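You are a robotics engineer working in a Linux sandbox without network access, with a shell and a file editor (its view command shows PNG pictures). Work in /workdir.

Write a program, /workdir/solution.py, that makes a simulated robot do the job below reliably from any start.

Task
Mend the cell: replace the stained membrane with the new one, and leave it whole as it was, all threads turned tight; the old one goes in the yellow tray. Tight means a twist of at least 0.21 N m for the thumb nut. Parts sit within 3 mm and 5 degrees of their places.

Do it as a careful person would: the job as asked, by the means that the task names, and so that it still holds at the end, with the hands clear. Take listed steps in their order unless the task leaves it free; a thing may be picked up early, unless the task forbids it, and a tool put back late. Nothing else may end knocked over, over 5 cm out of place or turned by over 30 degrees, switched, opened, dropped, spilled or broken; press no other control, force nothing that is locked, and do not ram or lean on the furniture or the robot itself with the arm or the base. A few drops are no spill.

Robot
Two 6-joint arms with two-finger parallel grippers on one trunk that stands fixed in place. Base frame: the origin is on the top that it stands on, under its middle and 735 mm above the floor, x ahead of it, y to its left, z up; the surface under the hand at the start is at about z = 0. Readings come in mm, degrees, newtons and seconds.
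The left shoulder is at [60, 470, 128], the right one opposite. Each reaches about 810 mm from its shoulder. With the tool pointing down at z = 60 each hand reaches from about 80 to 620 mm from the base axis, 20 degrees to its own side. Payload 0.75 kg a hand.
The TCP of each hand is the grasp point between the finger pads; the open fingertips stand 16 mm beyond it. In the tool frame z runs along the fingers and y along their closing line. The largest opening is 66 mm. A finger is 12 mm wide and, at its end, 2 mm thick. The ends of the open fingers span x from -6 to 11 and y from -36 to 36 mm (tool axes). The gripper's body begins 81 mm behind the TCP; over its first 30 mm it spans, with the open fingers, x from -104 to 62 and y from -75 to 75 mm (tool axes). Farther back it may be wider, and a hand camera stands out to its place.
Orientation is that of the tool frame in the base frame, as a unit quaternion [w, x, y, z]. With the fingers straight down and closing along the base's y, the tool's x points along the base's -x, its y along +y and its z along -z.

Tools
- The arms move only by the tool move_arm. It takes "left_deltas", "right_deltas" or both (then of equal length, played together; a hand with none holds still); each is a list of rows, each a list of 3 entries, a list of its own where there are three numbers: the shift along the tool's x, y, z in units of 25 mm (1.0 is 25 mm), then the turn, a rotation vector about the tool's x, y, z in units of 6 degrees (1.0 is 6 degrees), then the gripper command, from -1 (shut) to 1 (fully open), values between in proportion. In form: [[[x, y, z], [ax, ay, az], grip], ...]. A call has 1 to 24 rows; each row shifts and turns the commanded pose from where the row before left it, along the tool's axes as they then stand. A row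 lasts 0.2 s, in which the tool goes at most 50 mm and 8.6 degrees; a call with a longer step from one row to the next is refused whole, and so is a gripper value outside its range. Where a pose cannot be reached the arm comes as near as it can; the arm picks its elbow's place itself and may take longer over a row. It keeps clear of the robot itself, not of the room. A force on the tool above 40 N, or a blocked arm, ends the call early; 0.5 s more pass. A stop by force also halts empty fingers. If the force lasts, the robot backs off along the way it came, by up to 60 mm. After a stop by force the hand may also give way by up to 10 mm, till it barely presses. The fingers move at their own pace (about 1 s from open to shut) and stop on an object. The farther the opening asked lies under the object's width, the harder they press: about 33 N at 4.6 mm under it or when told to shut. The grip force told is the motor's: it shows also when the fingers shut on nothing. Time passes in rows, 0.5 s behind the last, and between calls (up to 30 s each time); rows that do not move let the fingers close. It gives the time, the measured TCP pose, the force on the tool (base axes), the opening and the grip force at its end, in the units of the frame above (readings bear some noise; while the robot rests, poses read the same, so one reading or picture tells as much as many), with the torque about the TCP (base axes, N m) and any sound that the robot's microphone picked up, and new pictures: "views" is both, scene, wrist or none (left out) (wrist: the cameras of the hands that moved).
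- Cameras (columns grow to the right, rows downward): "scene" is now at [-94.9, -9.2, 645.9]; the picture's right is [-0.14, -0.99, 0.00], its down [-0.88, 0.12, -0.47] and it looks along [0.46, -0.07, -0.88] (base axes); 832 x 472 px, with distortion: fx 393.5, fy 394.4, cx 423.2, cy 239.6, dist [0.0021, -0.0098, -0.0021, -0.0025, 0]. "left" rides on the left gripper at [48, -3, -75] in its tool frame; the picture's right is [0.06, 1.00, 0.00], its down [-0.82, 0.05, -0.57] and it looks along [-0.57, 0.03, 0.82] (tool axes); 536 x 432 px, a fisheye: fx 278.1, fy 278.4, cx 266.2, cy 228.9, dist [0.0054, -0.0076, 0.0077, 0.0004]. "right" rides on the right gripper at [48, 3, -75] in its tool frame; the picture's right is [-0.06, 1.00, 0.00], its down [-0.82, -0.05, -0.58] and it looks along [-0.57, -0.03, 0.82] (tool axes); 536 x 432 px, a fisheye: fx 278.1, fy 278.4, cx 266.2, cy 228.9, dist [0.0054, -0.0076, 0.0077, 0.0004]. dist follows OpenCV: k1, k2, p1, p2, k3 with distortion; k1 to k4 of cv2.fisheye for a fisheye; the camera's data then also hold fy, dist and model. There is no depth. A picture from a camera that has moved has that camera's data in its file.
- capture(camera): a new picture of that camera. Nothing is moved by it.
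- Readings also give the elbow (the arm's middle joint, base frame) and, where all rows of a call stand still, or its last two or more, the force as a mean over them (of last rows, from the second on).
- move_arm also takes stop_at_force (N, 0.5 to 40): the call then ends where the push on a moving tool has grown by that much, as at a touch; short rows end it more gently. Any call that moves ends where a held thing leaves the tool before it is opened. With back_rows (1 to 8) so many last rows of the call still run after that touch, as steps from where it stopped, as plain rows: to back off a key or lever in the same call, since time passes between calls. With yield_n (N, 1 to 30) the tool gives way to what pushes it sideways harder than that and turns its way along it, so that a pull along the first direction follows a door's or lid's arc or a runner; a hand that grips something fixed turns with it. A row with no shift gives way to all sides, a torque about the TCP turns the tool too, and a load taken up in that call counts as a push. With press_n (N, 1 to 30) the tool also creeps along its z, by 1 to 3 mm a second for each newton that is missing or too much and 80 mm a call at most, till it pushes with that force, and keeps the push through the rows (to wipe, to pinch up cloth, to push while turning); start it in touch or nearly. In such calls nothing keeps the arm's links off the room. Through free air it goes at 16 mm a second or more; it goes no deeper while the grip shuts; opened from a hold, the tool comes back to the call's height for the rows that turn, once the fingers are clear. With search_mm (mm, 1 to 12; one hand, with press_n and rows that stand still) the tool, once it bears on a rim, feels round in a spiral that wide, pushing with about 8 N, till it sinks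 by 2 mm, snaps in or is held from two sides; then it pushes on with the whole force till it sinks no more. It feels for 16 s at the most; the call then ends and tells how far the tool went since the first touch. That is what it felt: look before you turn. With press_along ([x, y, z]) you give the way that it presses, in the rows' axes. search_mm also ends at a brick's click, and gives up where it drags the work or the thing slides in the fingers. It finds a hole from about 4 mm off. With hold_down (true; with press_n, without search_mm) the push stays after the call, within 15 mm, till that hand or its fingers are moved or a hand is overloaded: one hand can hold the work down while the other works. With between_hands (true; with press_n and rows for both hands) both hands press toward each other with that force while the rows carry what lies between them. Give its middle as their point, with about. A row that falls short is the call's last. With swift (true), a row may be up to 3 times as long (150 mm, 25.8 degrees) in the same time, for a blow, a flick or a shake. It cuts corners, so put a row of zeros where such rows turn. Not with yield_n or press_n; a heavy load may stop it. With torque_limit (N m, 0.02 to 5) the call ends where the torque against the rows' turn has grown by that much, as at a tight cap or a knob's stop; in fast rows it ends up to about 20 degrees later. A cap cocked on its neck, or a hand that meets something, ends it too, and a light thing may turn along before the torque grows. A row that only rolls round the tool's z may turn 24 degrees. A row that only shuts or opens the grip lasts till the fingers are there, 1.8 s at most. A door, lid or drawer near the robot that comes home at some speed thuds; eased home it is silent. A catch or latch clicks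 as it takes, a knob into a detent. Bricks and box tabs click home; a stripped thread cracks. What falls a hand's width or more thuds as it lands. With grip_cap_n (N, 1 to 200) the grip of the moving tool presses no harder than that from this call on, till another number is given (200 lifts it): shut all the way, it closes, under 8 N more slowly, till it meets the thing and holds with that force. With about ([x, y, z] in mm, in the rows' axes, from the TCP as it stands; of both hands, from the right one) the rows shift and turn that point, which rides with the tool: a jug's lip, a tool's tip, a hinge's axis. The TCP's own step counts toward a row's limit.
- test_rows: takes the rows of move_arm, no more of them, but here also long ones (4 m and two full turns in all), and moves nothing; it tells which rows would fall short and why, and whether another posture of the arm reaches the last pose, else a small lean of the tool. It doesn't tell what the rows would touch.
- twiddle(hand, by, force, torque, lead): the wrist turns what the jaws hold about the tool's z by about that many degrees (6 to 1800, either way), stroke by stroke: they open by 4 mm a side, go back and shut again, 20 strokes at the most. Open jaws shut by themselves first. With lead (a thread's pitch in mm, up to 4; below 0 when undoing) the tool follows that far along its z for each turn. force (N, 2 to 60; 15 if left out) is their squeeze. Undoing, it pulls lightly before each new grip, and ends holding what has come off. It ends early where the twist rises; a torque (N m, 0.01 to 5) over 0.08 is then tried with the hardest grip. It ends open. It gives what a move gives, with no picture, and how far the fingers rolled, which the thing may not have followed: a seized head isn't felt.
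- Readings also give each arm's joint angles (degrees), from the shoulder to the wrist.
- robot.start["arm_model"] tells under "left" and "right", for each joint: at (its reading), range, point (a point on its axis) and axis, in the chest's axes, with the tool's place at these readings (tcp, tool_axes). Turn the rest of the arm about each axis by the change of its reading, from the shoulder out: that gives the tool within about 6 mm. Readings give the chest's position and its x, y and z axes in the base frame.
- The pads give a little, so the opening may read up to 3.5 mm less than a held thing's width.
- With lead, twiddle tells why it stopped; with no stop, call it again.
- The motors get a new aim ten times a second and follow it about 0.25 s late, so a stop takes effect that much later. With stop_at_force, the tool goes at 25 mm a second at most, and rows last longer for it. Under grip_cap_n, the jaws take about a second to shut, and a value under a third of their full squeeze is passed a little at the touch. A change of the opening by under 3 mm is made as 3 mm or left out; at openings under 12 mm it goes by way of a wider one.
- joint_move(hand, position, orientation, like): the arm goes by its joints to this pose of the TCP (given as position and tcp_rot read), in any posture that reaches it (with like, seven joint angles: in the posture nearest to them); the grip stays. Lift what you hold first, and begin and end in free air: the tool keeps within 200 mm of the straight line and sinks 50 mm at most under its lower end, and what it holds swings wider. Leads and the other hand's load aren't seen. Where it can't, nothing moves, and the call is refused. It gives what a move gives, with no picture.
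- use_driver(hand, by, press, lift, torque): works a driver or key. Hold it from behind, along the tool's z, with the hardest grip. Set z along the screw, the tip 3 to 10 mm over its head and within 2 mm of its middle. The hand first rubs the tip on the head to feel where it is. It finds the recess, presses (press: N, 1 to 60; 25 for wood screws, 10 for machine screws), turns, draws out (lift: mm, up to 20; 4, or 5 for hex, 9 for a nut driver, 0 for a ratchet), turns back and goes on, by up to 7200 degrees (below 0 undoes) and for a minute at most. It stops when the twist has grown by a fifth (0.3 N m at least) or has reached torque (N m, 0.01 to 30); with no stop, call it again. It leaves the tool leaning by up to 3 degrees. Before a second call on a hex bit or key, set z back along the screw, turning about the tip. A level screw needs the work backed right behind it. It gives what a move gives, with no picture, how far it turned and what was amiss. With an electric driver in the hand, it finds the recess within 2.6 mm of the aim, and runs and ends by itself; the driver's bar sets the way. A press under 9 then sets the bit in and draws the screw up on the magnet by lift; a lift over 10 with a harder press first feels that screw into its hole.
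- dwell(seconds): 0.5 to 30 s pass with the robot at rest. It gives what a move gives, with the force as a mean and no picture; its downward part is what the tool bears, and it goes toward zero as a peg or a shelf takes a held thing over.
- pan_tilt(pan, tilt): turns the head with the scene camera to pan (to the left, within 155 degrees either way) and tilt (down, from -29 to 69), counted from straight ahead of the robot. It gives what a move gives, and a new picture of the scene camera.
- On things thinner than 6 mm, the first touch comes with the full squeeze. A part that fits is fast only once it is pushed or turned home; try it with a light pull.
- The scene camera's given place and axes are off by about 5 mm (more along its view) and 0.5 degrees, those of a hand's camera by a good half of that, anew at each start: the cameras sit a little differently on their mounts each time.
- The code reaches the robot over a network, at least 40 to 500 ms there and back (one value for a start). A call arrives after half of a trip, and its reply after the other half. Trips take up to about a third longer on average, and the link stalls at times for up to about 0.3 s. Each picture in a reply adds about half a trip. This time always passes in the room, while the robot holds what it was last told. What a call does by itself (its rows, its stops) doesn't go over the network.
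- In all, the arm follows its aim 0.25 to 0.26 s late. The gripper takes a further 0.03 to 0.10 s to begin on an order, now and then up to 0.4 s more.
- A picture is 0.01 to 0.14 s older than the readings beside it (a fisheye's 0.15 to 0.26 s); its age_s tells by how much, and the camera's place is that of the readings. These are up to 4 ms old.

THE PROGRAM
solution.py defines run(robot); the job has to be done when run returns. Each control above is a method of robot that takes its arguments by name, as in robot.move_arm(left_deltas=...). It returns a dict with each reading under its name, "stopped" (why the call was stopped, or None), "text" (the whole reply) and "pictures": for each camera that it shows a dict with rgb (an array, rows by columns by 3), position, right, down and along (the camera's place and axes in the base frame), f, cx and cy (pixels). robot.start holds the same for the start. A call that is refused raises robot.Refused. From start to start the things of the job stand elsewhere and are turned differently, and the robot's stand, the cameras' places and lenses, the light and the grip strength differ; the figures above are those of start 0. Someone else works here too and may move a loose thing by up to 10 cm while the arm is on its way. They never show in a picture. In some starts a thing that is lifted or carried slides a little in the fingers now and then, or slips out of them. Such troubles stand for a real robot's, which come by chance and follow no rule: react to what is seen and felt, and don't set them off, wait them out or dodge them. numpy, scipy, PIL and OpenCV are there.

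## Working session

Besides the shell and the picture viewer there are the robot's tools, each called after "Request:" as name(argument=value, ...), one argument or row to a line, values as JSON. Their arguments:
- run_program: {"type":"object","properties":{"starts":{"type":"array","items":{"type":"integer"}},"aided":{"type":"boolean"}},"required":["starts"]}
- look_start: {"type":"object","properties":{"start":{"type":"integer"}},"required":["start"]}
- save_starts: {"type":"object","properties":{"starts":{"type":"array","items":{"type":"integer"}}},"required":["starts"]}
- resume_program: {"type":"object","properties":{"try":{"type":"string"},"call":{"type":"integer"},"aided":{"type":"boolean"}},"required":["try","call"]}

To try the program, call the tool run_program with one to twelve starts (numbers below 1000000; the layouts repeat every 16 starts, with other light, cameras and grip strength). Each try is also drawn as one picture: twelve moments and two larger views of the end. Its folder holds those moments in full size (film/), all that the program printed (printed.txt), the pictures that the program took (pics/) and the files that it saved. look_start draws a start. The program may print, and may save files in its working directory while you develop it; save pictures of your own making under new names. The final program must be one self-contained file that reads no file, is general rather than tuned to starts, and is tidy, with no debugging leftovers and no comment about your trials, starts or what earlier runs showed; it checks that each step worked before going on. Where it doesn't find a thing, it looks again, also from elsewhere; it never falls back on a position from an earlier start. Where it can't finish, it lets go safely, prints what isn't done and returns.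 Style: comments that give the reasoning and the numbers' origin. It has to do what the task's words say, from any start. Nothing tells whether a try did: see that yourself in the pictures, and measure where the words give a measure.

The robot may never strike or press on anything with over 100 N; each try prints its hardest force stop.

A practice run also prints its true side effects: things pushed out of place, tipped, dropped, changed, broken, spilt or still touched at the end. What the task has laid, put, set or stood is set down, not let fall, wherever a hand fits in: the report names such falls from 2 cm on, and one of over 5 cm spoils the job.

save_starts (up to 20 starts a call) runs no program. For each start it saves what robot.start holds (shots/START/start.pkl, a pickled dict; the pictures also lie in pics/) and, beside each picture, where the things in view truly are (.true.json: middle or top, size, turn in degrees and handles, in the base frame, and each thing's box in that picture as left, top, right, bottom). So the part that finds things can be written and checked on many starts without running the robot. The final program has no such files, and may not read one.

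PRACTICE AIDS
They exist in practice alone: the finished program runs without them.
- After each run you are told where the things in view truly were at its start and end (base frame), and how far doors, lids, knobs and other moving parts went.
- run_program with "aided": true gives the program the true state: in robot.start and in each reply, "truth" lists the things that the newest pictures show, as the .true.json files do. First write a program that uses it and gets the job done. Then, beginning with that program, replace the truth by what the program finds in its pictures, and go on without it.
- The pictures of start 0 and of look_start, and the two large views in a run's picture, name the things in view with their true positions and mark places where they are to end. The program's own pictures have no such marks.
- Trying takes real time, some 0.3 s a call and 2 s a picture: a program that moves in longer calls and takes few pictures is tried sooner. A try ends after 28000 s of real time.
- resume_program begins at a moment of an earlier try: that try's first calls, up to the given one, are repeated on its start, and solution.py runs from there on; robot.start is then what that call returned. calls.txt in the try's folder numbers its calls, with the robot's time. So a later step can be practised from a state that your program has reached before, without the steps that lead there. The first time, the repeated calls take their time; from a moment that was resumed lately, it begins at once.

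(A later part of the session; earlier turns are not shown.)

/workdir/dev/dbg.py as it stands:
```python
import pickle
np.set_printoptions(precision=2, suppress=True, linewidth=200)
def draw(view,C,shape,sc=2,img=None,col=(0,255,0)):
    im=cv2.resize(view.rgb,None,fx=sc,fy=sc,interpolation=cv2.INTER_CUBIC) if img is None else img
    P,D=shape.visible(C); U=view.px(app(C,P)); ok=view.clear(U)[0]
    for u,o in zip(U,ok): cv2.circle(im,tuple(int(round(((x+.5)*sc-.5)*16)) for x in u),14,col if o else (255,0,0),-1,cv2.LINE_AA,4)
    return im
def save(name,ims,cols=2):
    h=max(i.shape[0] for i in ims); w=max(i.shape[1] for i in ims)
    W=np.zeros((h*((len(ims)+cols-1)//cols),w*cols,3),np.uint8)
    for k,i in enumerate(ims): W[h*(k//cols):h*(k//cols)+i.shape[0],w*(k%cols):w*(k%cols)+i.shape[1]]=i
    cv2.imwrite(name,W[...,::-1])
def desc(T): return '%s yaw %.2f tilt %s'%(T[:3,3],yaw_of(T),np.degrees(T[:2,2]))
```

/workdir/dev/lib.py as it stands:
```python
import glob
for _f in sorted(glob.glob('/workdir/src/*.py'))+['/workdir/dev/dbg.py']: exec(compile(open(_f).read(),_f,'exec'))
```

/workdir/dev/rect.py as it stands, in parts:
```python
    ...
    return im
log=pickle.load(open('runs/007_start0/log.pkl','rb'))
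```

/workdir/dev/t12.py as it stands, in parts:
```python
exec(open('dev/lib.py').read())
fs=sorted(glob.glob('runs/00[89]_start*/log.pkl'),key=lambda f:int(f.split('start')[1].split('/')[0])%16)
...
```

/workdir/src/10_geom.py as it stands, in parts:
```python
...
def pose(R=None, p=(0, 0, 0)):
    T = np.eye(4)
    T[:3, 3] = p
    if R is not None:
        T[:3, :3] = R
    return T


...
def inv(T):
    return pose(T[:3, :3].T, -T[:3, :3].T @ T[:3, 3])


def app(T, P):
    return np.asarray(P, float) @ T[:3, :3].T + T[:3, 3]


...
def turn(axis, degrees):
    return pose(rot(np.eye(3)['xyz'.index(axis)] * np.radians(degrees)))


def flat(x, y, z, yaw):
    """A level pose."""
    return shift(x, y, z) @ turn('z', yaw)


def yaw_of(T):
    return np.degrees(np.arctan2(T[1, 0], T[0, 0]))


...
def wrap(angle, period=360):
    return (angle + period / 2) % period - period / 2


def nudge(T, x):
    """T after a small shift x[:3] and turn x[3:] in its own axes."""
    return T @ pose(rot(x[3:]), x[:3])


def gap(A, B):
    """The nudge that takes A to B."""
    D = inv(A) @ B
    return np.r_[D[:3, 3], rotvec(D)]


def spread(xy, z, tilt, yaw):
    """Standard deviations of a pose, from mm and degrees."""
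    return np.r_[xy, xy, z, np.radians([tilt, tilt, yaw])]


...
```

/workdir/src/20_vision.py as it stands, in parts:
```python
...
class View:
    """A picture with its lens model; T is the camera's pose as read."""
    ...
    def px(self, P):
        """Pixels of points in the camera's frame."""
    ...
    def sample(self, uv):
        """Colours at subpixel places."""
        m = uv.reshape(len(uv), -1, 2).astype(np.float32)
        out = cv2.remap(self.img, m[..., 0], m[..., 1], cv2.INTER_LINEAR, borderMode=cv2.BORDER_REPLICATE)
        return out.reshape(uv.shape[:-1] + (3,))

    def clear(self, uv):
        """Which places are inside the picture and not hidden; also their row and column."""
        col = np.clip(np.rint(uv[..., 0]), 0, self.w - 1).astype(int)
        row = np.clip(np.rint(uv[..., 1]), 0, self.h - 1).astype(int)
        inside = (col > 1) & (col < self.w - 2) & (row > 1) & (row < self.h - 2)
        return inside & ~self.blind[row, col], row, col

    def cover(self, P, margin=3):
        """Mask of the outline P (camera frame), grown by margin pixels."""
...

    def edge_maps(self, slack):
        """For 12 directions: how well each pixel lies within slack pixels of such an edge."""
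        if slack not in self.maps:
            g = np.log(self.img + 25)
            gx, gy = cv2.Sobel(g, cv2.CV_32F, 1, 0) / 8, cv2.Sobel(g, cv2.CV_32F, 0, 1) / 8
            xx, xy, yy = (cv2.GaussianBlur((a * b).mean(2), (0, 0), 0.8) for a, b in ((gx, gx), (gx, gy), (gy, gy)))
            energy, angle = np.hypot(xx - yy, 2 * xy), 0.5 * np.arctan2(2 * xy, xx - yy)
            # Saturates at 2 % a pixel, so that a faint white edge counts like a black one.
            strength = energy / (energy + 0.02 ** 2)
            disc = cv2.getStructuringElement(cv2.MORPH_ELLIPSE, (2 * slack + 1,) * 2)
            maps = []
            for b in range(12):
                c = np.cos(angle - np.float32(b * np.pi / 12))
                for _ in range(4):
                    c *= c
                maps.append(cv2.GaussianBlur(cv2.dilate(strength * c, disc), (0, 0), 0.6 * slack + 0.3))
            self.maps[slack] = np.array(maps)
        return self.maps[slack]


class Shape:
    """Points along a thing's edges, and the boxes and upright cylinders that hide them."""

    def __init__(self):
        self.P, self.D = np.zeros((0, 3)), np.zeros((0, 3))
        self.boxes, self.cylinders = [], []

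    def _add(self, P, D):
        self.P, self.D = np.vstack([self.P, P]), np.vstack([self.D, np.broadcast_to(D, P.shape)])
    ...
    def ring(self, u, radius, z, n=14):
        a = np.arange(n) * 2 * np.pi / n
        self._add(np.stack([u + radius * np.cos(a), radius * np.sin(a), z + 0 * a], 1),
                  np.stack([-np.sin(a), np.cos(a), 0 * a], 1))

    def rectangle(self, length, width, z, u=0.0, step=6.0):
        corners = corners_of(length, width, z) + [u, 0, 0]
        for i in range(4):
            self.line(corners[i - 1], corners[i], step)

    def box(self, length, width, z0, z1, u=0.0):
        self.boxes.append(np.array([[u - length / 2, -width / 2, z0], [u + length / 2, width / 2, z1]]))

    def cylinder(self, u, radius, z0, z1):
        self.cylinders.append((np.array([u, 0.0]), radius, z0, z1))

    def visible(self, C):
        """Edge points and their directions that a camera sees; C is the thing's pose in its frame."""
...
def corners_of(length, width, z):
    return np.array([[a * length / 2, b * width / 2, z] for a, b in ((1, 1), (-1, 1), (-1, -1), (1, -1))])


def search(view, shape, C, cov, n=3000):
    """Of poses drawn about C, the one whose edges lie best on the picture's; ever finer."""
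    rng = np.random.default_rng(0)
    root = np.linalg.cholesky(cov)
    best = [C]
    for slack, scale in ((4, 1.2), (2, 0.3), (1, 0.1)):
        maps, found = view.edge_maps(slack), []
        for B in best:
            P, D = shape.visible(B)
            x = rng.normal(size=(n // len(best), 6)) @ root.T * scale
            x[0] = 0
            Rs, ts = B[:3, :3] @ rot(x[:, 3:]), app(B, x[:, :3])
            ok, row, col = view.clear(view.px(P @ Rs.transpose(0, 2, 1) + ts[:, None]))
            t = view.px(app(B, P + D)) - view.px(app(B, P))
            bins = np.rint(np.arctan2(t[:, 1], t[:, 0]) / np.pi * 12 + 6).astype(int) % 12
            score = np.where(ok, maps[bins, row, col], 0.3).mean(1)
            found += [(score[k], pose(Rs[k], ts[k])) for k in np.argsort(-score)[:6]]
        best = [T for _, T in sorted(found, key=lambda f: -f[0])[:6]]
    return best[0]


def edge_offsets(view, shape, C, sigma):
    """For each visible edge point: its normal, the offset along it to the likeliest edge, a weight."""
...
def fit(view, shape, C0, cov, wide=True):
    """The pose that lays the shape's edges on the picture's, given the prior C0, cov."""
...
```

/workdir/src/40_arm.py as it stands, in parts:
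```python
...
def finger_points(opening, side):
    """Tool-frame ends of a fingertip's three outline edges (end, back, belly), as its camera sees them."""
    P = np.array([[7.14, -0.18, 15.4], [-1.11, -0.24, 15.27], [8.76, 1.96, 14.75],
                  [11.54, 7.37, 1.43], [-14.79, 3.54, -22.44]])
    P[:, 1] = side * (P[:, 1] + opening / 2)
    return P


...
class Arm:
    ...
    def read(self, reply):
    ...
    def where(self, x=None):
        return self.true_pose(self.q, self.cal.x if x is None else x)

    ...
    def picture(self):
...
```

View /workdir/pics/m.png

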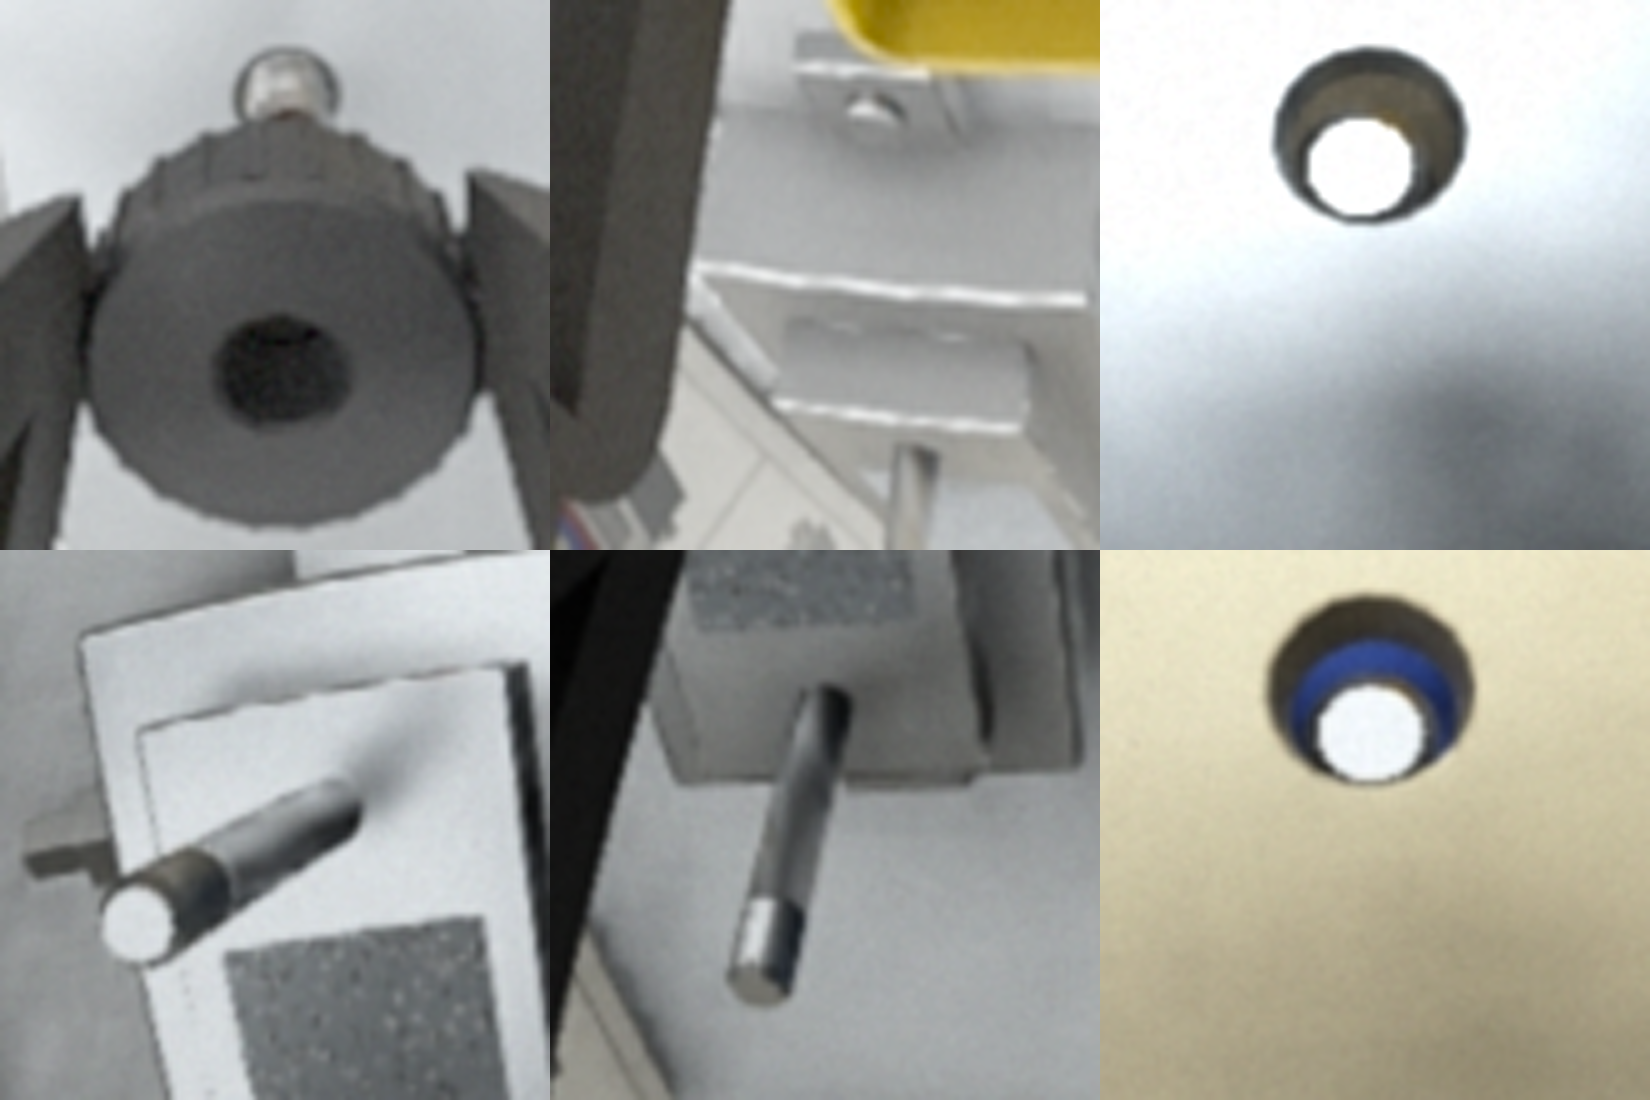

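```bash
cd /workdir; cat > dev/t13.py <<'E'
exec(open('dev/lib.py').read())
log=pickle.load(open('runs/007_start0/log.pkl','rb'))
names='bl bw bz pl pw il iw sz sr fr tl tw tz su'.split()
p0=np.array([156,68,30,132,44,76,32,95.5,3.4,4,200,23,6,52.])
PL=[(48,42,48),(50,48,54),(52,54,61),(54,61,77),(56,77,85)]
def mk(p,n):
    d=dict(zip(names,p)); S=Shape()
    S.rectangle(d['bl'],d['bw'],d['bz']); S.box(d['bl'],d['bw'],0,d['bz'])
    S.rectangle(d['tl'],d['tw'],d['tz'],step=4); S.box(d['tl'],d['tw'],0,d['tz'])
    S.box(d['pl'],d['pw'],d['bz'],42)
    if n==0: S.rectangle(d['pl'],d['pw'],42); S.rectangle(d['il'],d['iw'],42)
    for w,z0,z1 in PL[:n]: S.box(132,w,z0,z1)
    if n: S.rectangle(132,PL[n-1][0],PL[n-1][2])
    for u in (-d['su'],d['su']): S.ring(u,d['sr'],d['sz']); S.cylinder(u,d['fr'],82,d['sz']-1)
    return S
V=[]
for n,ids in ((0,(43,44,45)),(1,(36,37,38)),(2,(29,30,31)),(3,(22,23,24)),(4,(15,16,17)),(5,(8,9,10))):
    for i in ids:
        e=log[i]; v=View(e['pic']); cam=inv(e['tool'])@e['cam']
        for side in (-1,1):
            a,b,c,d,ee=finger_points(e['opening'],side)
            v.blind|=v.cover(app(inv(cam),[a,c,c+2*(d-c),[14,side*120,-20],[-20,side*120,-70],b+2.2*(ee-b),b]))
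        V.append([v,n,inv(e['cam'])@e['cell'],inv(e['cam'])@e['cell']])
p=p0.copy(); cov=np.diag(spread(.7,.7,.25,.25)**2)
for it in range(6):
    H=np.eye(len(p))/1.**2; g=-(p-p0)/1.**2
    for item in V:
        v,n,C,C0=item; S=mk(p,n); f=fit(v,S,C0,cov,wide=False); C=item[2]=f.C
        P,nm,off,w=edge_offsets(v,S,C,1.)
        Pall,_=S.visible(C); uv=v.px(app(C,P)); Jp=[]
        for k in range(len(p)):
            q=p.copy(); q[k]+=1e-3; P2,_=mk(q,n).visible(C); j=np.linalg.norm(P[:,None]-P2[None],axis=2).argmin(1)
            Jp.append(np.clip(((v.px(app(C,P2[j]))-uv)*nm).sum(1)*1e3,-6,6))
        Jp=np.array(Jp).T
        Jc=np.stack([((v.px(app(nudge(C,e*1e-4),P))-uv)*nm).sum(1)*1e4 for e in np.eye(6)],1)
        W=w/.5**2; A=Jc.T@(Jc*W[:,None])+np.linalg.inv(cov); B=Jc.T@(Jp*W[:,None])
        H+=Jp.T@(Jp*W[:,None])-B.T@np.linalg.solve(A,B); g+=Jp.T@(W*off)-B.T@np.linalg.solve(A,Jc.T@(W*off)-np.linalg.solve(cov,gap(C0,C)))
        if it==5: d=gap(C0,C); print(n,'q %.2f'%f.quality,f.count,d[:3],np.degrees(d[3:]))
    p=p+np.linalg.solve(H,g)
print(dict(zip(names,p.round(2))))
save('pics/m.png',[draw(V[k][0],V[k][2],mk(p,V[k][1]),3)[0:1100,400:1100] for k in (0,1,2,4)],4)
E
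python3 dev/t13.py
```

```text
0 q 0.66 216 [0.12 0.28 0.27] [ 0.28 -0.22 -0.29]
0 q 0.75 197 [-0.59  0.95  0.32] [ 0.69  0.11 -0.1 ]
0 q 0.74 212 [-0.24 -0.29 -0.3 ] [ 0.08  0.01 -0.11]
1 q 0.79 182 [ 0.13 -0.17  0.68] [ 0.3  -0.03 -0.35]
1 q 0.77 155 [-0.38  0.81  0.09] [ 0.71  0.08 -0.16]
1 q 0.82 171 [-0.66 -0.11 -0.19] [ 0.32  0.15 -0.35]
2 q 0.77 182 [0.17 0.46 0.79] [ 0.57 -0.06 -0.32]
2 q 0.82 145 [-0.26  1.03  0.28] [ 0.68  0.04 -0.13]
2 q 0.78 162 [-0.52  0.01 -0.28] [ 0.28  0.13 -0.29]
3 q 0.75 180 [0.18 0.15 0.5 ] [ 0.36 -0.11 -0.21]
3 q 0.83 144 [-0.21  0.61  0.22] [ 0.73 -0.02 -0.14]
3 q 0.84 163 [-0.58 -0.11 -0.36] [ 0.31  0.21 -0.23]
4 q 0.75 138 [0.16 0.11 0.31] [ 0.38 -0.13 -0.05]
4 q 0.86 144 [-0.55  0.88  0.41] [ 0.87  0.19 -0.2 ]
4 q 0.82 112 [-0.6   0.01 -0.5 ] [ 0.43  0.23 -0.21]
5 q 0.73 133 [ 0.07 -0.03  0.46] [ 0.33 -0.12  0.15]
5 q 0.77 141 [-0.25  1.1   0.53] [ 0.75 -0.02 -0.22]
5 q 0.72 111 [-0.75 -0.28 -0.24] [ 0.24  0.23 -0.29]
{'bl': np.float64(158.1), 'bw': np.float64(68.68), 'bz': np.float64(28.88), 'pl': np.float64(132.67), 'pw': np.float64(43.84), 'il': np.float64(76.01), 'iw': np.float64(32.13), 'sz': np.float64(95.57), 'sr': np.float64(3.04), 'fr': np.float64(4.01), 'tl': np.float64(203.37), 'tw': np.float64(23.29), 'tz': np.float64(5.55), 'su': np.float64(51.92)}
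```

View /workdir/pics/m.png

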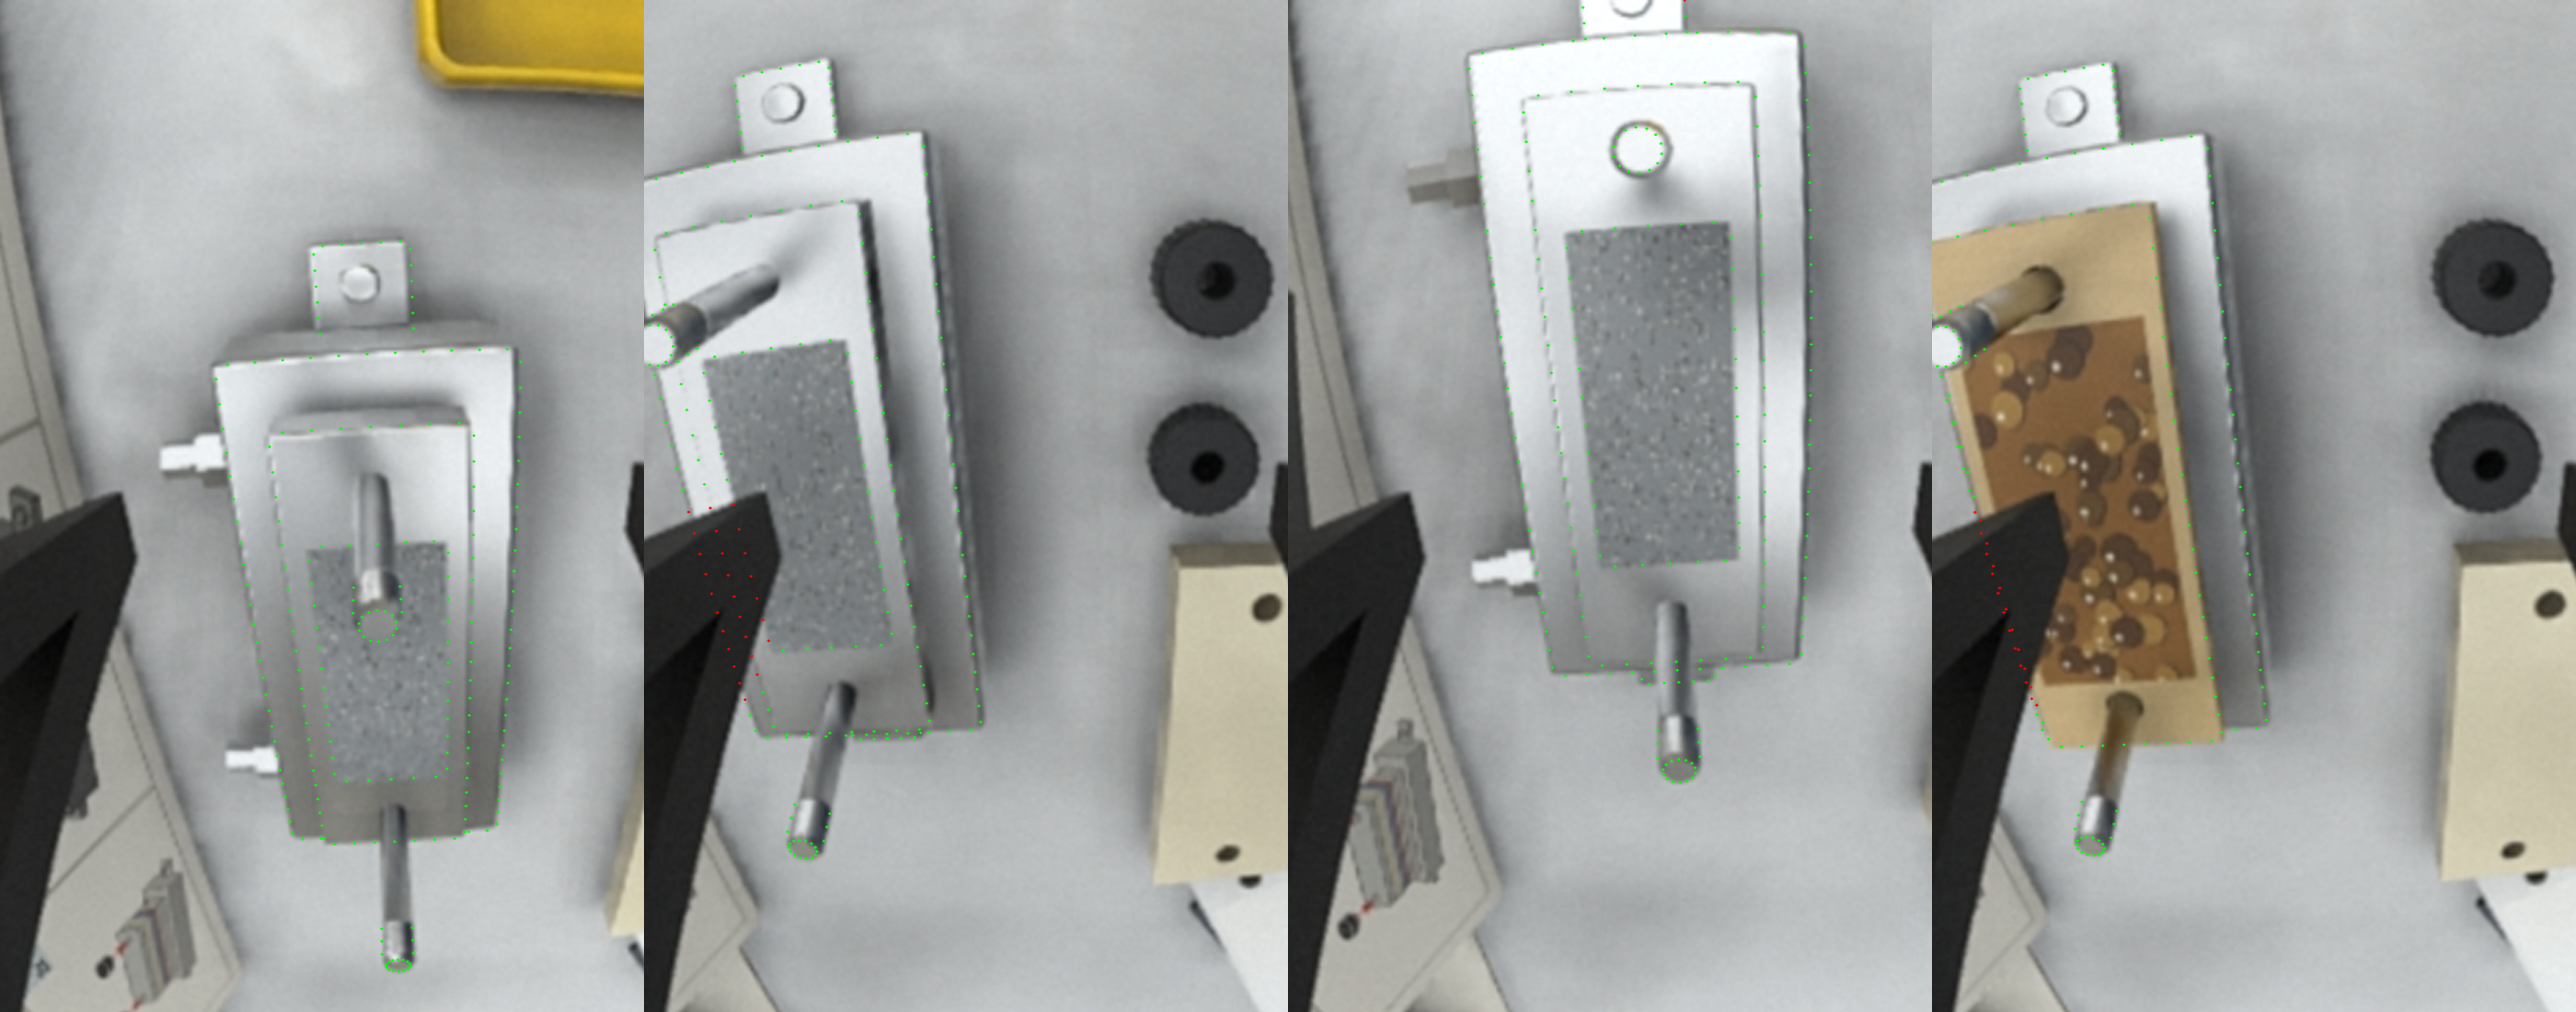

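```bash
cd /workdir; cat > dev/t14.py <<'E'
exec(open('dev/lib.py').read())
d=pickle.load(open('dev/cal5.pkl','rb'))
print(type(d), len(d)); 
x=d[0] if not isinstance(d,dict) else d
print(x.keys() if isinstance(x,dict) else [type(a) for a in x])
for k in (d if not isinstance(d,dict) else []):
    if isinstance(k,dict): print({a:(type(b).__name__) for a,b in k.items()}); break
E
python3 dev/t14.py; sed -n 1,60p dev/ba.py
```

```text
<class 'dict'> 5
dict_keys(['log', 'cell', 'side', 'model', 'chest'])
import sys; sys.path.insert(0,'dev')
from vis0 import *
import pickle,time
import scipy.sparse as sp, scipy.sparse.linalg as spl
def bundle(views,T0,sigs,masks):
    sift=cv2.SIFT_create(contrastThreshold=0.02)
    F=[]
    for v,m in zip(views,masks):
        g=cv2.cvtColor(v.rgb,cv2.COLOR_RGB2GRAY)
        k,de=sift.detectAndCompute(g,(~m).astype(np.uint8)*255)
        F.append((np.array([p.pt for p in k])-0.25,de))
    par={}
    def find(a):
        while par.setdefault(a,a)!=a: a=par[a]
        return a
    bf=cv2.BFMatcher()
    n=len(views)
    for i in range(n):
        for j in range(i+1,n):
            ms=[a for a,b in bf.knnMatch(F[i][1],F[j][1],k=2) if a.distance<.65*b.distance]
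            if len(ms)<12: continue
            a=np.array([m.queryIdx for m in ms]);b=np.array([m.trainIdx for m in ms])
            ra,rb=views[i].ray(F[i][0][a]),views[j].ray(F[j][0][b])
            ok=(ra[:,2]>.3)&(rb[:,2]>.3); a,b,ra,rb=a[ok],b[ok],ra[ok],rb[ok]
            if len(a)<12: continue
            E,inl=cv2.findEssentialMat(ra[:,:2]/ra[:,2:],rb[:,:2]/rb[:,2:],np.eye(3),cv2.RANSAC,.999,.003)
            if inl is None: continue
            for x,y in zip(a[inl[:,0]>0],b[inl[:,0]>0]): par[find((i,x))]=find((j,y))
    tr={}
    for a in list(par): tr.setdefault(find(a),[]).append(a)
    X=[];obs=[]
    for t in tr.values():
        c=[a[0] for a in t]
        if len(set(c))<len(c) or len(c)<4: continue
        A=np.zeros((3,3));b=np.zeros(3)
        for i,k in t:
            d=T0[i][:3,:3]@views[i].ray(F[i][0][k]); M=np.eye(3)-np.outer(d,d); A+=M;b+=M@T0[i][:3,3]
        if np.linalg.eigvalsh(A)[0]<.004: continue
        x=np.linalg.solve(A,b)
        e=[np.linalg.norm(views[i].px(app(inv(T0[i]),x))-F[i][0][k]) for i,k in t]
        if np.median(e)>4 or np.linalg.norm(x-T0[c[0]][:3,3])<50: continue
        for i,k in t: obs.append((i,len(X),*F[i][0][k]))
        X.append(x)
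    obs=np.array(obs);ci=obs[:,0].astype(int);pi=obs[:,1].astype(int);X=np.array(X);T=np.array(T0);v=views[0]
    for it in range(25):
        Pc=np.einsum('nji,nj->ni',T[ci,:3,:3],X[pi]-T[ci,:3,3])
        u=v.px(Pc); r=obs[:,2:]-u
        Jp=np.stack([(v.px(Pc+e*1e-4)-u)/1e-4 for e in np.eye(3)],2)
        Jc=np.concatenate([-Jp,np.stack([np.einsum('nij,nj->ni',Jp,np.cross(Pc,e)) for e in np.eye(3)],2)],2)
        JX=np.einsum('nij,nkj->nik',Jp,T[ci,:3,:3])
        s=max(.4,3*.7**it); w=np.sqrt(1/(1+(r**2).sum(1)/s**2))/.3
        N=len(r); rows=np.arange(2*N).reshape(N,2,1)
        A=sp.coo_matrix((np.r_[(Jc*w[:,None,None]).ravel(),(JX*w[:,None,None]).ravel()],(np.r_[np.broadcast_to(rows,(N,2,6)).ravel(),np.broadcast_to(rows,(N,2,3)).ravel()],np.r_[np.broadcast_to((6*ci[:,None]+np.arange(6))[:,None],(N,2,6)).ravel(),np.broadcast_to((6*n+3*pi[:,None]+np.arange(3))[:,None],(N,2,3)).ravel()])),shape=(2*N,6*n+3*len(X))).tocsr()
        pr=np.array([diff(T0[i],T[i]) for i in range(n)]); pw=1/np.array(sigs)**2/(1+((pr/np.array(sigs))**2).sum(1,keepdims=True)/6)
        H=A.T@A+sp.diags(np.r_[pw.ravel(),np.full(3*len(X),1e-4)])
        g=A.T@(r*w[:,None]).ravel()-np.r_[(pr*pw).ravel(),np.zeros(3*len(X))]
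        x=spl.spsolve(H.tocsc(),g)
        T=np.array([nudge(T[i],x[6*i:6*i+6]) for i in range(n)]); X+=x[6*n:].reshape(-1,3)
    e=np.linalg.norm(r,axis=1)
    print('pts',len(X),'obs',N,'med',np.median(e))
```

```bash
cd /workdir; cat > dev/t14.py <<'E'
exec(open('dev/lib.py').read())
names='bl bw bz tl tw tz nr nz nb br'.split()
p0=np.array([156,68,30,202,23,6,13.5,102,91,4.5])
PL=[(48,42,48),(50,48,54),(52,54,61),(54,61,77),(56,77,85)]
def mk(p,n=5):
    d=dict(zip(names,p)); S=Shape()
    S.rectangle(d['bl'],d['bw'],d['bz']); S.box(d['bl'],d['bw'],0,d['bz'])
    S.rectangle(d['tl'],d['tw'],d['tz'],step=4); S.box(d['tl'],d['tw'],0,d['tz'])
    S.box(132,44,d['bz'],42)
    for w,z0,z1 in PL[:n]: S.box(132,w,z0,z1); S.rectangle(132,w,z1)
    for u in (-52,52): S.ring(u,d['nr'],d['nz']); S.ring(u,d['br'],d['nz']);S.ring(u,d['nr'],d['nb']); S.cylinder(u,d['nr'],d['nb'],d['nz'])
    return S
for s in (0,5,15):
  D=pickle.load(open('dev/cal%d.pkl'%s,'rb')); V=[]
  for e in D['log']:
    if 'ba' not in e: continue
    v=View(e['pic']); cam=inv(flat(0,0,0,0))
    v.blind=cv2.dilate((v.img.max(2)<75).astype(np.uint8),np.ones((7,7)))>0; v.blind[:170]=False; v.blind[:,225:315]=False
    C=inv(e['ba'])@flat(D['cell'][0],D['cell'][1],0,90)
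    V.append([v,5,C,C])
  p=p0.copy(); cov=np.diag(spread(.3,.3,.07,.07)**2); W0=np.eye(4)
  for it in range(6):
    H=np.eye(len(p))/1.**2; g=-(p-p0)/1.**2; ds=[]; qs=[]
    for item in V:
        v,n,C,C0=item; C0=C0@W0; S=mk(p,n); f=fit(v,S,C0,cov,wide=False); C=item[2]=f.C; ds.append(gap(C0,C)); qs.append(f.quality)
        P,nm,off,w=edge_offsets(v,S,C,1.)
        uv=v.px(app(C,P)); Jp=[]
        for k in range(len(p)):
            q=p.copy(); q[k]+=1e-3; P2,_=mk(q,n).visible(C); j=np.linalg.norm(P[:,None]-P2[None],axis=2).argmin(1)
            Jp.append(np.clip(((v.px(app(C,P2[j]))-uv)*nm).sum(1)*1e3,-6,6))
        Jp=np.array(Jp).T
        Jc=np.stack([((v.px(app(nudge(C,e*1e-4),P))-uv)*nm).sum(1)*1e4 for e in np.eye(6)],1)
        W=w/.5**2; A=Jc.T@(Jc*W[:,None])+np.linalg.inv(cov); B=Jc.T@(Jp*W[:,None])
        H+=Jp.T@(Jp*W[:,None])-B.T@np.linalg.solve(A,B); g+=Jp.T@(W*off)-B.T@np.linalg.solve(A,Jc.T@(W*off)-np.linalg.solve(cov,gap(C0,C)))
    p=p+np.linalg.solve(H,g); W0=nudge(W0,np.mean(ds,0))
  print(s,len(V),np.mean(qs),{k:float(x) for k,x in zip(names,p.round(2))},desc(W0))
E
python3 dev/t14.py
```

```text
0 35 0.7097464110826668 {'bl': 158.87, 'bw': 67.87, 'bz': 28.15, 'tl': 205.8, 'tw': 23.08, 'tz': 5.3, 'nr': 13.87, 'nz': 102.25, 'nb': 91.98, 'br': 4.29} [ 0.19 -0.27  0.01] yaw 0.04 tilt [0.17 0.2 ]
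5 35 0.7314566463045341 {'bl': 159.8, 'bw': 69.29, 'bz': 28.13, 'tl': 206.25, 'tw': 23.04, 'tz': 6.48, 'nr': 13.98, 'nz': 101.95, 'nb': 91.7, 'br': 4.53} [-0.1  -0.27  0.38] yaw 0.06 tilt [0.16 0.22]
15 35 0.6274694657658338 {'bl': 153.72, 'bw': 68.17, 'bz': 31.03, 'tl': 198.36, 'tw': 22.81, 'tz': 10.16, 'nr': 13.61, 'nz': 102.65, 'nb': 91.34, 'br': 4.22} [-0.26 -0.43 -0.34] yaw -0.01 tilt [-0.02  0.23]
```

```bash
cd /workdir; python3 - <<'E'
import re
s=open('src/20_vision.py').read()
a=s.index('    def edge_maps(self, slack):'); b=s.index('class Shape:')
s=s[:a]+'''    def edges(self, slack):
        if slack not in self.maps:
            self.maps[slack] = edge_maps(self.img, slack)
        return self.maps[slack]

    def tone(self, colours):
        """Colours freed of the camera's cast; the bare table, which fills most of a picture, is white."""
        some = self.img[::4, ::4].reshape(-1, 3)
        white = np.median(some[some.min(1) >= np.percentile(some.min(1), 65)], 0)
        return tone_of(colours / white)

    def plan(self, camera, z, x, y):
        """The plane at height z as seen from straight above, rows along x and columns along y (2 mm each)."""
        X, Y = np.meshgrid(np.repeat(x, 2) + np.tile([-0.5, 0.5], len(x)),
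                           np.repeat(y, 2) + np.tile([-0.5, 0.5], len(y)), indexing='ij')
        P = app(inv(camera), np.stack([X, Y, np.full_like(X, z)], -1))
        uv = self.px(P)
        seen = self.clear(uv)[0] & (P[..., 2] > 0)
        return cv2.resize(self.sample(uv), (len(y), len(x)), interpolation=cv2.INTER_AREA), seen[::2, ::2]


def tone_of(rgb):
    """Redness, blueness and (counting for less, as shade changes it) lightness of colours; white is 0."""
    r, g, b = np.moveaxis(np.log((np.asarray(rgb) + 0.1) / 1.1), -1, 0)
    return np.stack([r - g, b - g, 0.2 * g], -1)


def edge_maps(img, slack):
    """For 12 directions: how well each pixel lies within slack pixels of such an edge."""
    g = np.log(img + 25)
    gx, gy = cv2.Sobel(g, cv2.CV_32F, 1, 0) / 8, cv2.Sobel(g, cv2.CV_32F, 0, 1) / 8
    xx, xy, yy = (cv2.GaussianBlur((a * b).mean(2), (0, 0), 0.8) for a, b in ((gx, gx), (gx, gy), (gy, gy)))
    energy, angle = np.hypot(xx - yy, 2 * xy), 0.5 * np.arctan2(2 * xy, xx - yy)
    # Saturates at 2 % a pixel, so that a faint white edge counts like a black one.
    strength = energy / (energy + 0.02 ** 2)
    disc = cv2.getStructuringElement(cv2.MORPH_ELLIPSE, (2 * slack + 1,) * 2)
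    maps = []
    for b in range(12):
        c = np.cos(angle - np.float32(b * np.pi / 12))
        for _ in range(4):
            c *= c
        maps.append(cv2.GaussianBlur(cv2.dilate(strength * c, disc), (0, 0), 0.6 * slack + 0.3))
    return np.array(maps)


def direction_bins(across, down):
    """Which of the edge maps belongs to an edge that runs this way in a picture."""
    return np.rint(np.arctan2(down, across) / np.pi * 12 + 6).astype(int) % 12


'''+s[b:]
s=s.replace('view.edge_maps(slack)','view.edges(slack)')
s=s.replace("""            bins = np.rint(np.arctan2(t[:, 1], t[:, 0]) / np.pi * 12 + 6).astype(int) % 12
            score = np.where(ok, maps[bins, row, col], 0.3).mean(1)""","""            score = np.where(ok, maps[direction_bins(*t.T), row, col], 0.3).mean(1)""")
open('src/20_vision.py','w').write(s)
E
cat > src/30_things.py <<'E'
# ---------------------------------------------------------------- the things

# Sizes in mm, as measured in pictures from the hand cameras. A thing's frame lies in the middle of
# its underside, with x along its length.
LENGTH = 132                    # of each plate
STUD_U = 52                     # the studs, and each plate's holes, from the middle
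STUD_TOP = 95.5
SEAT = 42                       # the lowest plate lies at this height
NUT_HEAD = 6.8                  # a nut's knurled head begins this far above its foot


class Thing:
    """Something to be found by its edges and by its colour (RGB, with the table as 1)."""

    def __init__(self, name, length, width, height, colour):
        self.name, self.length, self.width, self.height = name, length, width, height
        self.tone = tone_of(colour)
        self.shape = Shape()
        self.paint = None       # points on the top that have the colour
        self.T = None           # where it was last seen or put

    def likeness(self, tones):
        # A strong colour varies more with the light than a pale one.
        sigma = 0.06 + 0.25 * np.linalg.norm(self.tone)
        return np.exp(-0.5 * ((tones - self.tone) ** 2).sum(-1) / sigma ** 2)

    def colour_match(self, view, C):
        uv = view.px(app(C, self.paint))
        ok = view.clear(uv)[0]
        return self.likeness(view.tone(view.sample(uv)))[ok].mean() if ok.any() else 0.0

    def corners(self):
        return np.vstack([corners_of(self.length, self.width, z) for z in (0, self.height)])


def grid(us, vs, z):
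    return np.array([[u, v, z] for u in us for v in vs], float)


def plate(name, width, height, colour, window=None):
    thing = Thing(name, LENGTH, width, height, colour)
    thing.window = window
    thing.shape.box(LENGTH, width, 0, height)
    for z in (0, height):
        thing.shape.rectangle(LENGTH, width, z)
    for u in (-STUD_U, STUD_U):
        thing.shape.ring(u, 5, height)
    if window:
        thing.shape.rectangle(*window, height)
    thing.paint = grid((-60, -49, 49, 60), (-17, -10, 10, 17), height)
    if not window:
        thing.paint = np.vstack([thing.paint, grid((-30, -10, 10, 30), (-17, 0, 17), height)])
    return thing


def add_nut(shape, u, z):
    shape.ring(u, 13.8, z + 17, 24)
    shape.ring(u, 4.4, z + 17, 12)
    shape.ring(u, 13.8, z + NUT_HEAD, 24)
    shape.cylinder(u, 13.8, z + NUT_HEAD, z + 17)


def nuts_thing(name, places):
    """One nut, or several in a row along x."""
    thing = Thing(name, 28 + np.ptp(places), 28, 17, (0.25, 0.25, 0.25))
    for u in places:
        add_nut(thing.shape, u, 0)
    thing.paint = np.vstack([grid((u - 7, u + 7), (-7, 7), 17) for u in places])
    return thing


def tray_thing():
    thing = Thing('yellow tray', 190, 110, 28, (1.0, 0.83, 0.2))
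    thing.shape.rectangle(189, 109, 28)
    thing.paint = grid((-80, -40, 0, 40, 80), (-40, 40), 28)
    return thing


def cell_shape(plates, nuts):
    """The cell with these plates on it, from the bottom up, and nuts at these places along it."""
    shape = Shape()
    for length, width, top in ((159, 68.5, 28.3), (205, 23, 5.5)):  # the base, and its tabs for the bolts
        shape.rectangle(length, width, top)
        shape.box(length, width, 0, top)
    shape.box(LENGTH, 44, 0, SEAT)
    if not plates:
        shape.rectangle(LENGTH, 44, SEAT)
        shape.rectangle(76, 32, SEAT)  # the grey support under the membrane
    z = SEAT
    for thing in plates:
        shape.box(LENGTH, thing.width, z, z + thing.height)
        z += thing.height
        shape.rectangle(LENGTH, thing.width, z)
    if plates and plates[-1].window:
        shape.rectangle(*plates[-1].window, z)
    for u in (-STUD_U, STUD_U):
        if u in nuts:
            add_nut(shape, u, z)
        else:
            shape.ring(u, 3.05, STUD_TOP)  # the flat inside the chamfer
            shape.cylinder(u, 4, max(z, 82), STUD_TOP - 1)
    return shape


def sweep(view, camera, thing, z, centre, reach, count=6):
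    """The likeliest level poses of a thing that lies at height z within reach of centre, best first."""
    pad = int(thing.length / 4 + thing.width / 8) + 3
    x, y = (c + 2.0 * np.arange(-reach // 2 - pad, reach // 2 + pad) for c in centre)
    img, seen = view.plan(camera, z + thing.height, x, y)
    seen = cv2.erode(seen.astype(np.uint8), np.ones((5, 5))) > 0
    edges = np.where(seen, edge_maps(img, 1), np.float32(0.2))
    colour = np.where(seen, thing.likeness(view.tone(img)), 0.4).astype(np.float32)
    # Where the colour is, the top is plain: this tells a thing from print on a leaflet.
    colour *= 1 - 0.7 * np.where(seen, edge_maps(img, 0).max(0), 0) * (thing.width > 30)

    def mean(layers, P):
        cells = np.rint(P[:, :2] / 2).astype(int) + pad
        return sum(m[r:r + len(x) - 2 * pad, c:c + len(y) - 2 * pad] for m, (r, c) in zip(layers, cells)) / len(P)

    top = thing.shape.P[:, 2] == thing.height
    best, best_yaw = 0, 0
    for yaw in range(0, 180 if thing.length > thing.width else 1, 3):
        R = turn('z', yaw)
        D = app(R, thing.shape.D[top])
        score = mean([edges[b] for b in direction_bins(D[:, 1], D[:, 0])], app(R, thing.shape.P[top]))
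        score *= mean([colour] * len(thing.paint), app(R, thing.paint))
        best, best_yaw = np.maximum(score, best), np.where(score > best, yaw, best_yaw)
    found = []
    for _ in range(count):
        r, c = np.unravel_index(best.argmax(), best.shape)
        found.append(flat(x[r + pad], y[c + pad], z, best_yaw[r, c]))
        best[max(r - 5, 0):r + 6, max(c - 5, 0):c + 6] = 0
    return found


def spot(view, camera, thing, heights, centre, reach, doubt):
    """Scores and poses of what looks like the thing, best first; doubt is that of the camera's pose."""
    found = []
    for z in heights:
        for T in sweep(view, camera, thing, z, centre, reach):
            seen = fit(view, thing.shape, inv(camera) @ T, np.diag(doubt ** 2), wide=False)
            found.append((seen.quality * thing.colour_match(view, seen.C), camera @ seen.C))
    return sorted(found, key=lambda f: -f[0])


E
cat > dev/t15.py <<'E'
exec(open('dev/lib.py').read())
import time
fs=sorted(glob.glob('runs/00[89]_start*/log.pkl'),key=lambda f:int(f.split('start')[1].split('/')[0])%16)
things=[(nuts_thing('clamp plate',(-52,52)),(85,)),(tray_thing(),(0,)),(plate('new membrane',48,6,(1.05,1.05,1.05)),(18,))]
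things[1][0].name='tray'
for f in fs:
    log=pickle.load(open(f,'rb')); v=View(log[1]['pic']); tr={t['name']:t for t in log[1]['truth']}
    out=f[9:-8]
    for th,hs in things:
        t0=time.time(); r=spot(v,v.T,th,hs,(200,0),420,spread(2,1,.5,2)); t=tr[th.name]
        err=[np.linalg.norm(T[:2,3]-t['centre'][:2]) for s,T in r]
        bad=max([s for (s,T),e in zip(r,err) if e>25],default=0)
        out+=' | %.2f (%.2f) d %s yaw %.1f %.1fs'%(r[0][0],bad,(r[0][1][:2,3]-t['centre'][:2]).round(0),wrap(yaw_of(r[0][1])-t['yaw'],180),time.time()-t0)
    print(out)
E
python3 dev/t15.py
```

```text
start16 | 0.67 (0.56) d [ 6. -0.] yaw -0.5 1.4s | 0.71 (0.39) d [ 3. -0.] yaw -0.5 1.5s | 0.53 (0.43) d [5. 4.] yaw -0.4 1.7s
start17 | 0.70 (0.59) d [-1. -2.] yaw 0.5 1.5s | 0.70 (0.00) d [ 0. -6.] yaw 0.6 1.5s | 0.65 (0.41) d [-1. -3.] yaw 0.2 1.6s
start18 | 0.66 (0.51) d [1. 7.] yaw 0.4 1.2s | 0.69 (0.40) d [2. 9.] yaw 0.4 1.4s | 0.72 (0.43) d [2. 5.] yaw 0.8 1.4sTraceback (most recent call last):
  File "/workdir/dev/t15.py", line 10, in <module>
    t0=time.time(); r=spot(v,v.T,th,hs,(200,0),420,spread(2,1,.5,2)); t=tr[th.name]
                                                                        ~~^^^^^^^^^
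KeyError: 'tray'
```

```bash
cd /workdir; cat > dev/t15.py <<'E'
exec(open('dev/lib.py').read())
import time
fs=sorted(glob.glob('runs/00[89]_start*/log.pkl'),key=lambda f:int(f.split('start')[1].split('/')[0])%16)
things=[(nuts_thing('clamp plate',(-52,52)),(85,)),(tray_thing(),(0,)),(plate('new membrane',48,6,(1.05,1.05,1.05)),(18,))]
things[1][0].name='yellow tray inside'
ims=[]
for f in fs:
    log=pickle.load(open(f,'rb')); v=View(log[1]['pic']); tr={t['name']:t for t in log[1]['truth']}
    out=f[9:-8]; im=None
    for th,hs in things:
        t0=time.time(); r=spot(v,v.T,th,hs,(200,0),420,spread(2,1,.5,2)); t=tr[th.name]; c=t.get('centre',t.get('top'))[:2]
        err=[np.linalg.norm(T[:2,3]-c) for s,T in r]
        bad,Tb=([(s,T) for (s,T),e in zip(r,err) if e>25]+[(0,None)])[0]
        if Tb is not None: im=draw(v,inv(v.T)@Tb,th.shape,1,im)
        out+=' | %.2f (%.2f) d %s yaw %.1f'%(r[0][0],bad,(r[0][1][:2,3]-c).round(0),wrap(yaw_of(r[0][1])-t['yaw'],180))
    print(out); ims.append(im)
save('pics/m.png',ims[:4],2)
E
python3 dev/t15.py
```

```text
start16 | 0.67 (0.56) d [ 6. -0.] yaw -0.5 | 0.71 (0.39) d [ 3. -0.] yaw -0.5 | 0.53 (0.43) d [5. 4.] yaw -0.4
start17 | 0.70 (0.59) d [-1. -2.] yaw 0.5 | 0.70 (0.00) d [ 0. -6.] yaw 0.6 | 0.65 (0.41) d [-1. -3.] yaw 0.2
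start18 | 0.66 (0.51) d [1. 7.] yaw 0.4 | 0.69 (0.40) d [2. 9.] yaw 0.4 | 0.72 (0.43) d [2. 5.] yaw 0.8
start19 | 0.61 (0.52) d [7. 3.] yaw 0.1 | 0.62 (0.00) d [6. 3.] yaw -0.1 | 0.50 (0.34) d [8. 8.] yaw -0.3
start20 | 0.69 (0.51) d [10.  1.] yaw 0.6 | 0.71 (0.42) d [11. -1.] yaw 0.3 | 0.77 (0.42) d [9. 2.] yaw -0.2
start37 | 0.69 (0.49) d [-0. -7.] yaw -0.1 | 0.72 (0.00) d [ -1. -11.] yaw 0.2 | 0.87 (0.33) d [-0. -6.] yaw -0.8
start22 | 0.62 (0.45) d [-5. -1.] yaw 0.1 | 0.69 (0.42) d [-4.  2.] yaw 0.5 | 0.70 (0.47) d [-4. -3.] yaw -0.1
start23 | 0.62 (0.53) d [-4. -3.] yaw 0.2 | 0.62 (0.00) d [-4. -2.] yaw 0.3 | 0.59 (0.44) d [-4. -3.] yaw 0.1
start24 | 0.69 (0.56) d [ 4. 11.] yaw -0.4 | 0.69 (0.43) d [ 1. 12.] yaw -0.2 | 0.73 (0.38) d [ 6. 15.] yaw -0.2
start25 | 0.60 (0.48) d [-8. -1.] yaw -0.6 | 0.54 (0.00) d [-6. -1.] yaw -1.2 | 0.70 (0.39) d [-5. -3.] yaw -1.2
start26 | 0.63 (0.54) d [12.  3.] yaw 0.4 | 0.72 (0.41) d [13. -0.] yaw 0.3 | 0.65 (0.47) d [8. 3.] yaw 0.8
start27 | 0.62 (0.47) d [ 6. -1.] yaw -0.0 | 0.52 (0.33) d [6. 2.] yaw 0.3 | 0.64 (0.43) d [ 8. -1.] yaw -0.7
start28 | 0.64 (0.46) d [8. 2.] yaw 0.4 | 0.67 (0.00) d [7. 0.] yaw -0.3 | 0.83 (0.40) d [7. 3.] yaw -0.7
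start29 | 0.63 (0.51) d [3. 8.] yaw -0.5 | 0.69 (0.39) d [-0. 10.] yaw -0.4 | 0.46 (0.46) d [-350. -348.] yaw -10.4
start30 | 0.58 (0.50) d [9. 2.] yaw 0.1 | 0.66 (0.00) d [ 6. -4.] yaw -0.0 | 0.47 (0.38) d [9. 8.] yaw 0.0
start31 | 0.67 (0.52) d [-9. -2.] yaw 0.3 | 0.60 (0.46) d [-7.  1.] yaw 0.5 | 0.70 (0.38) d [-8. -4.] yaw 0.4
```

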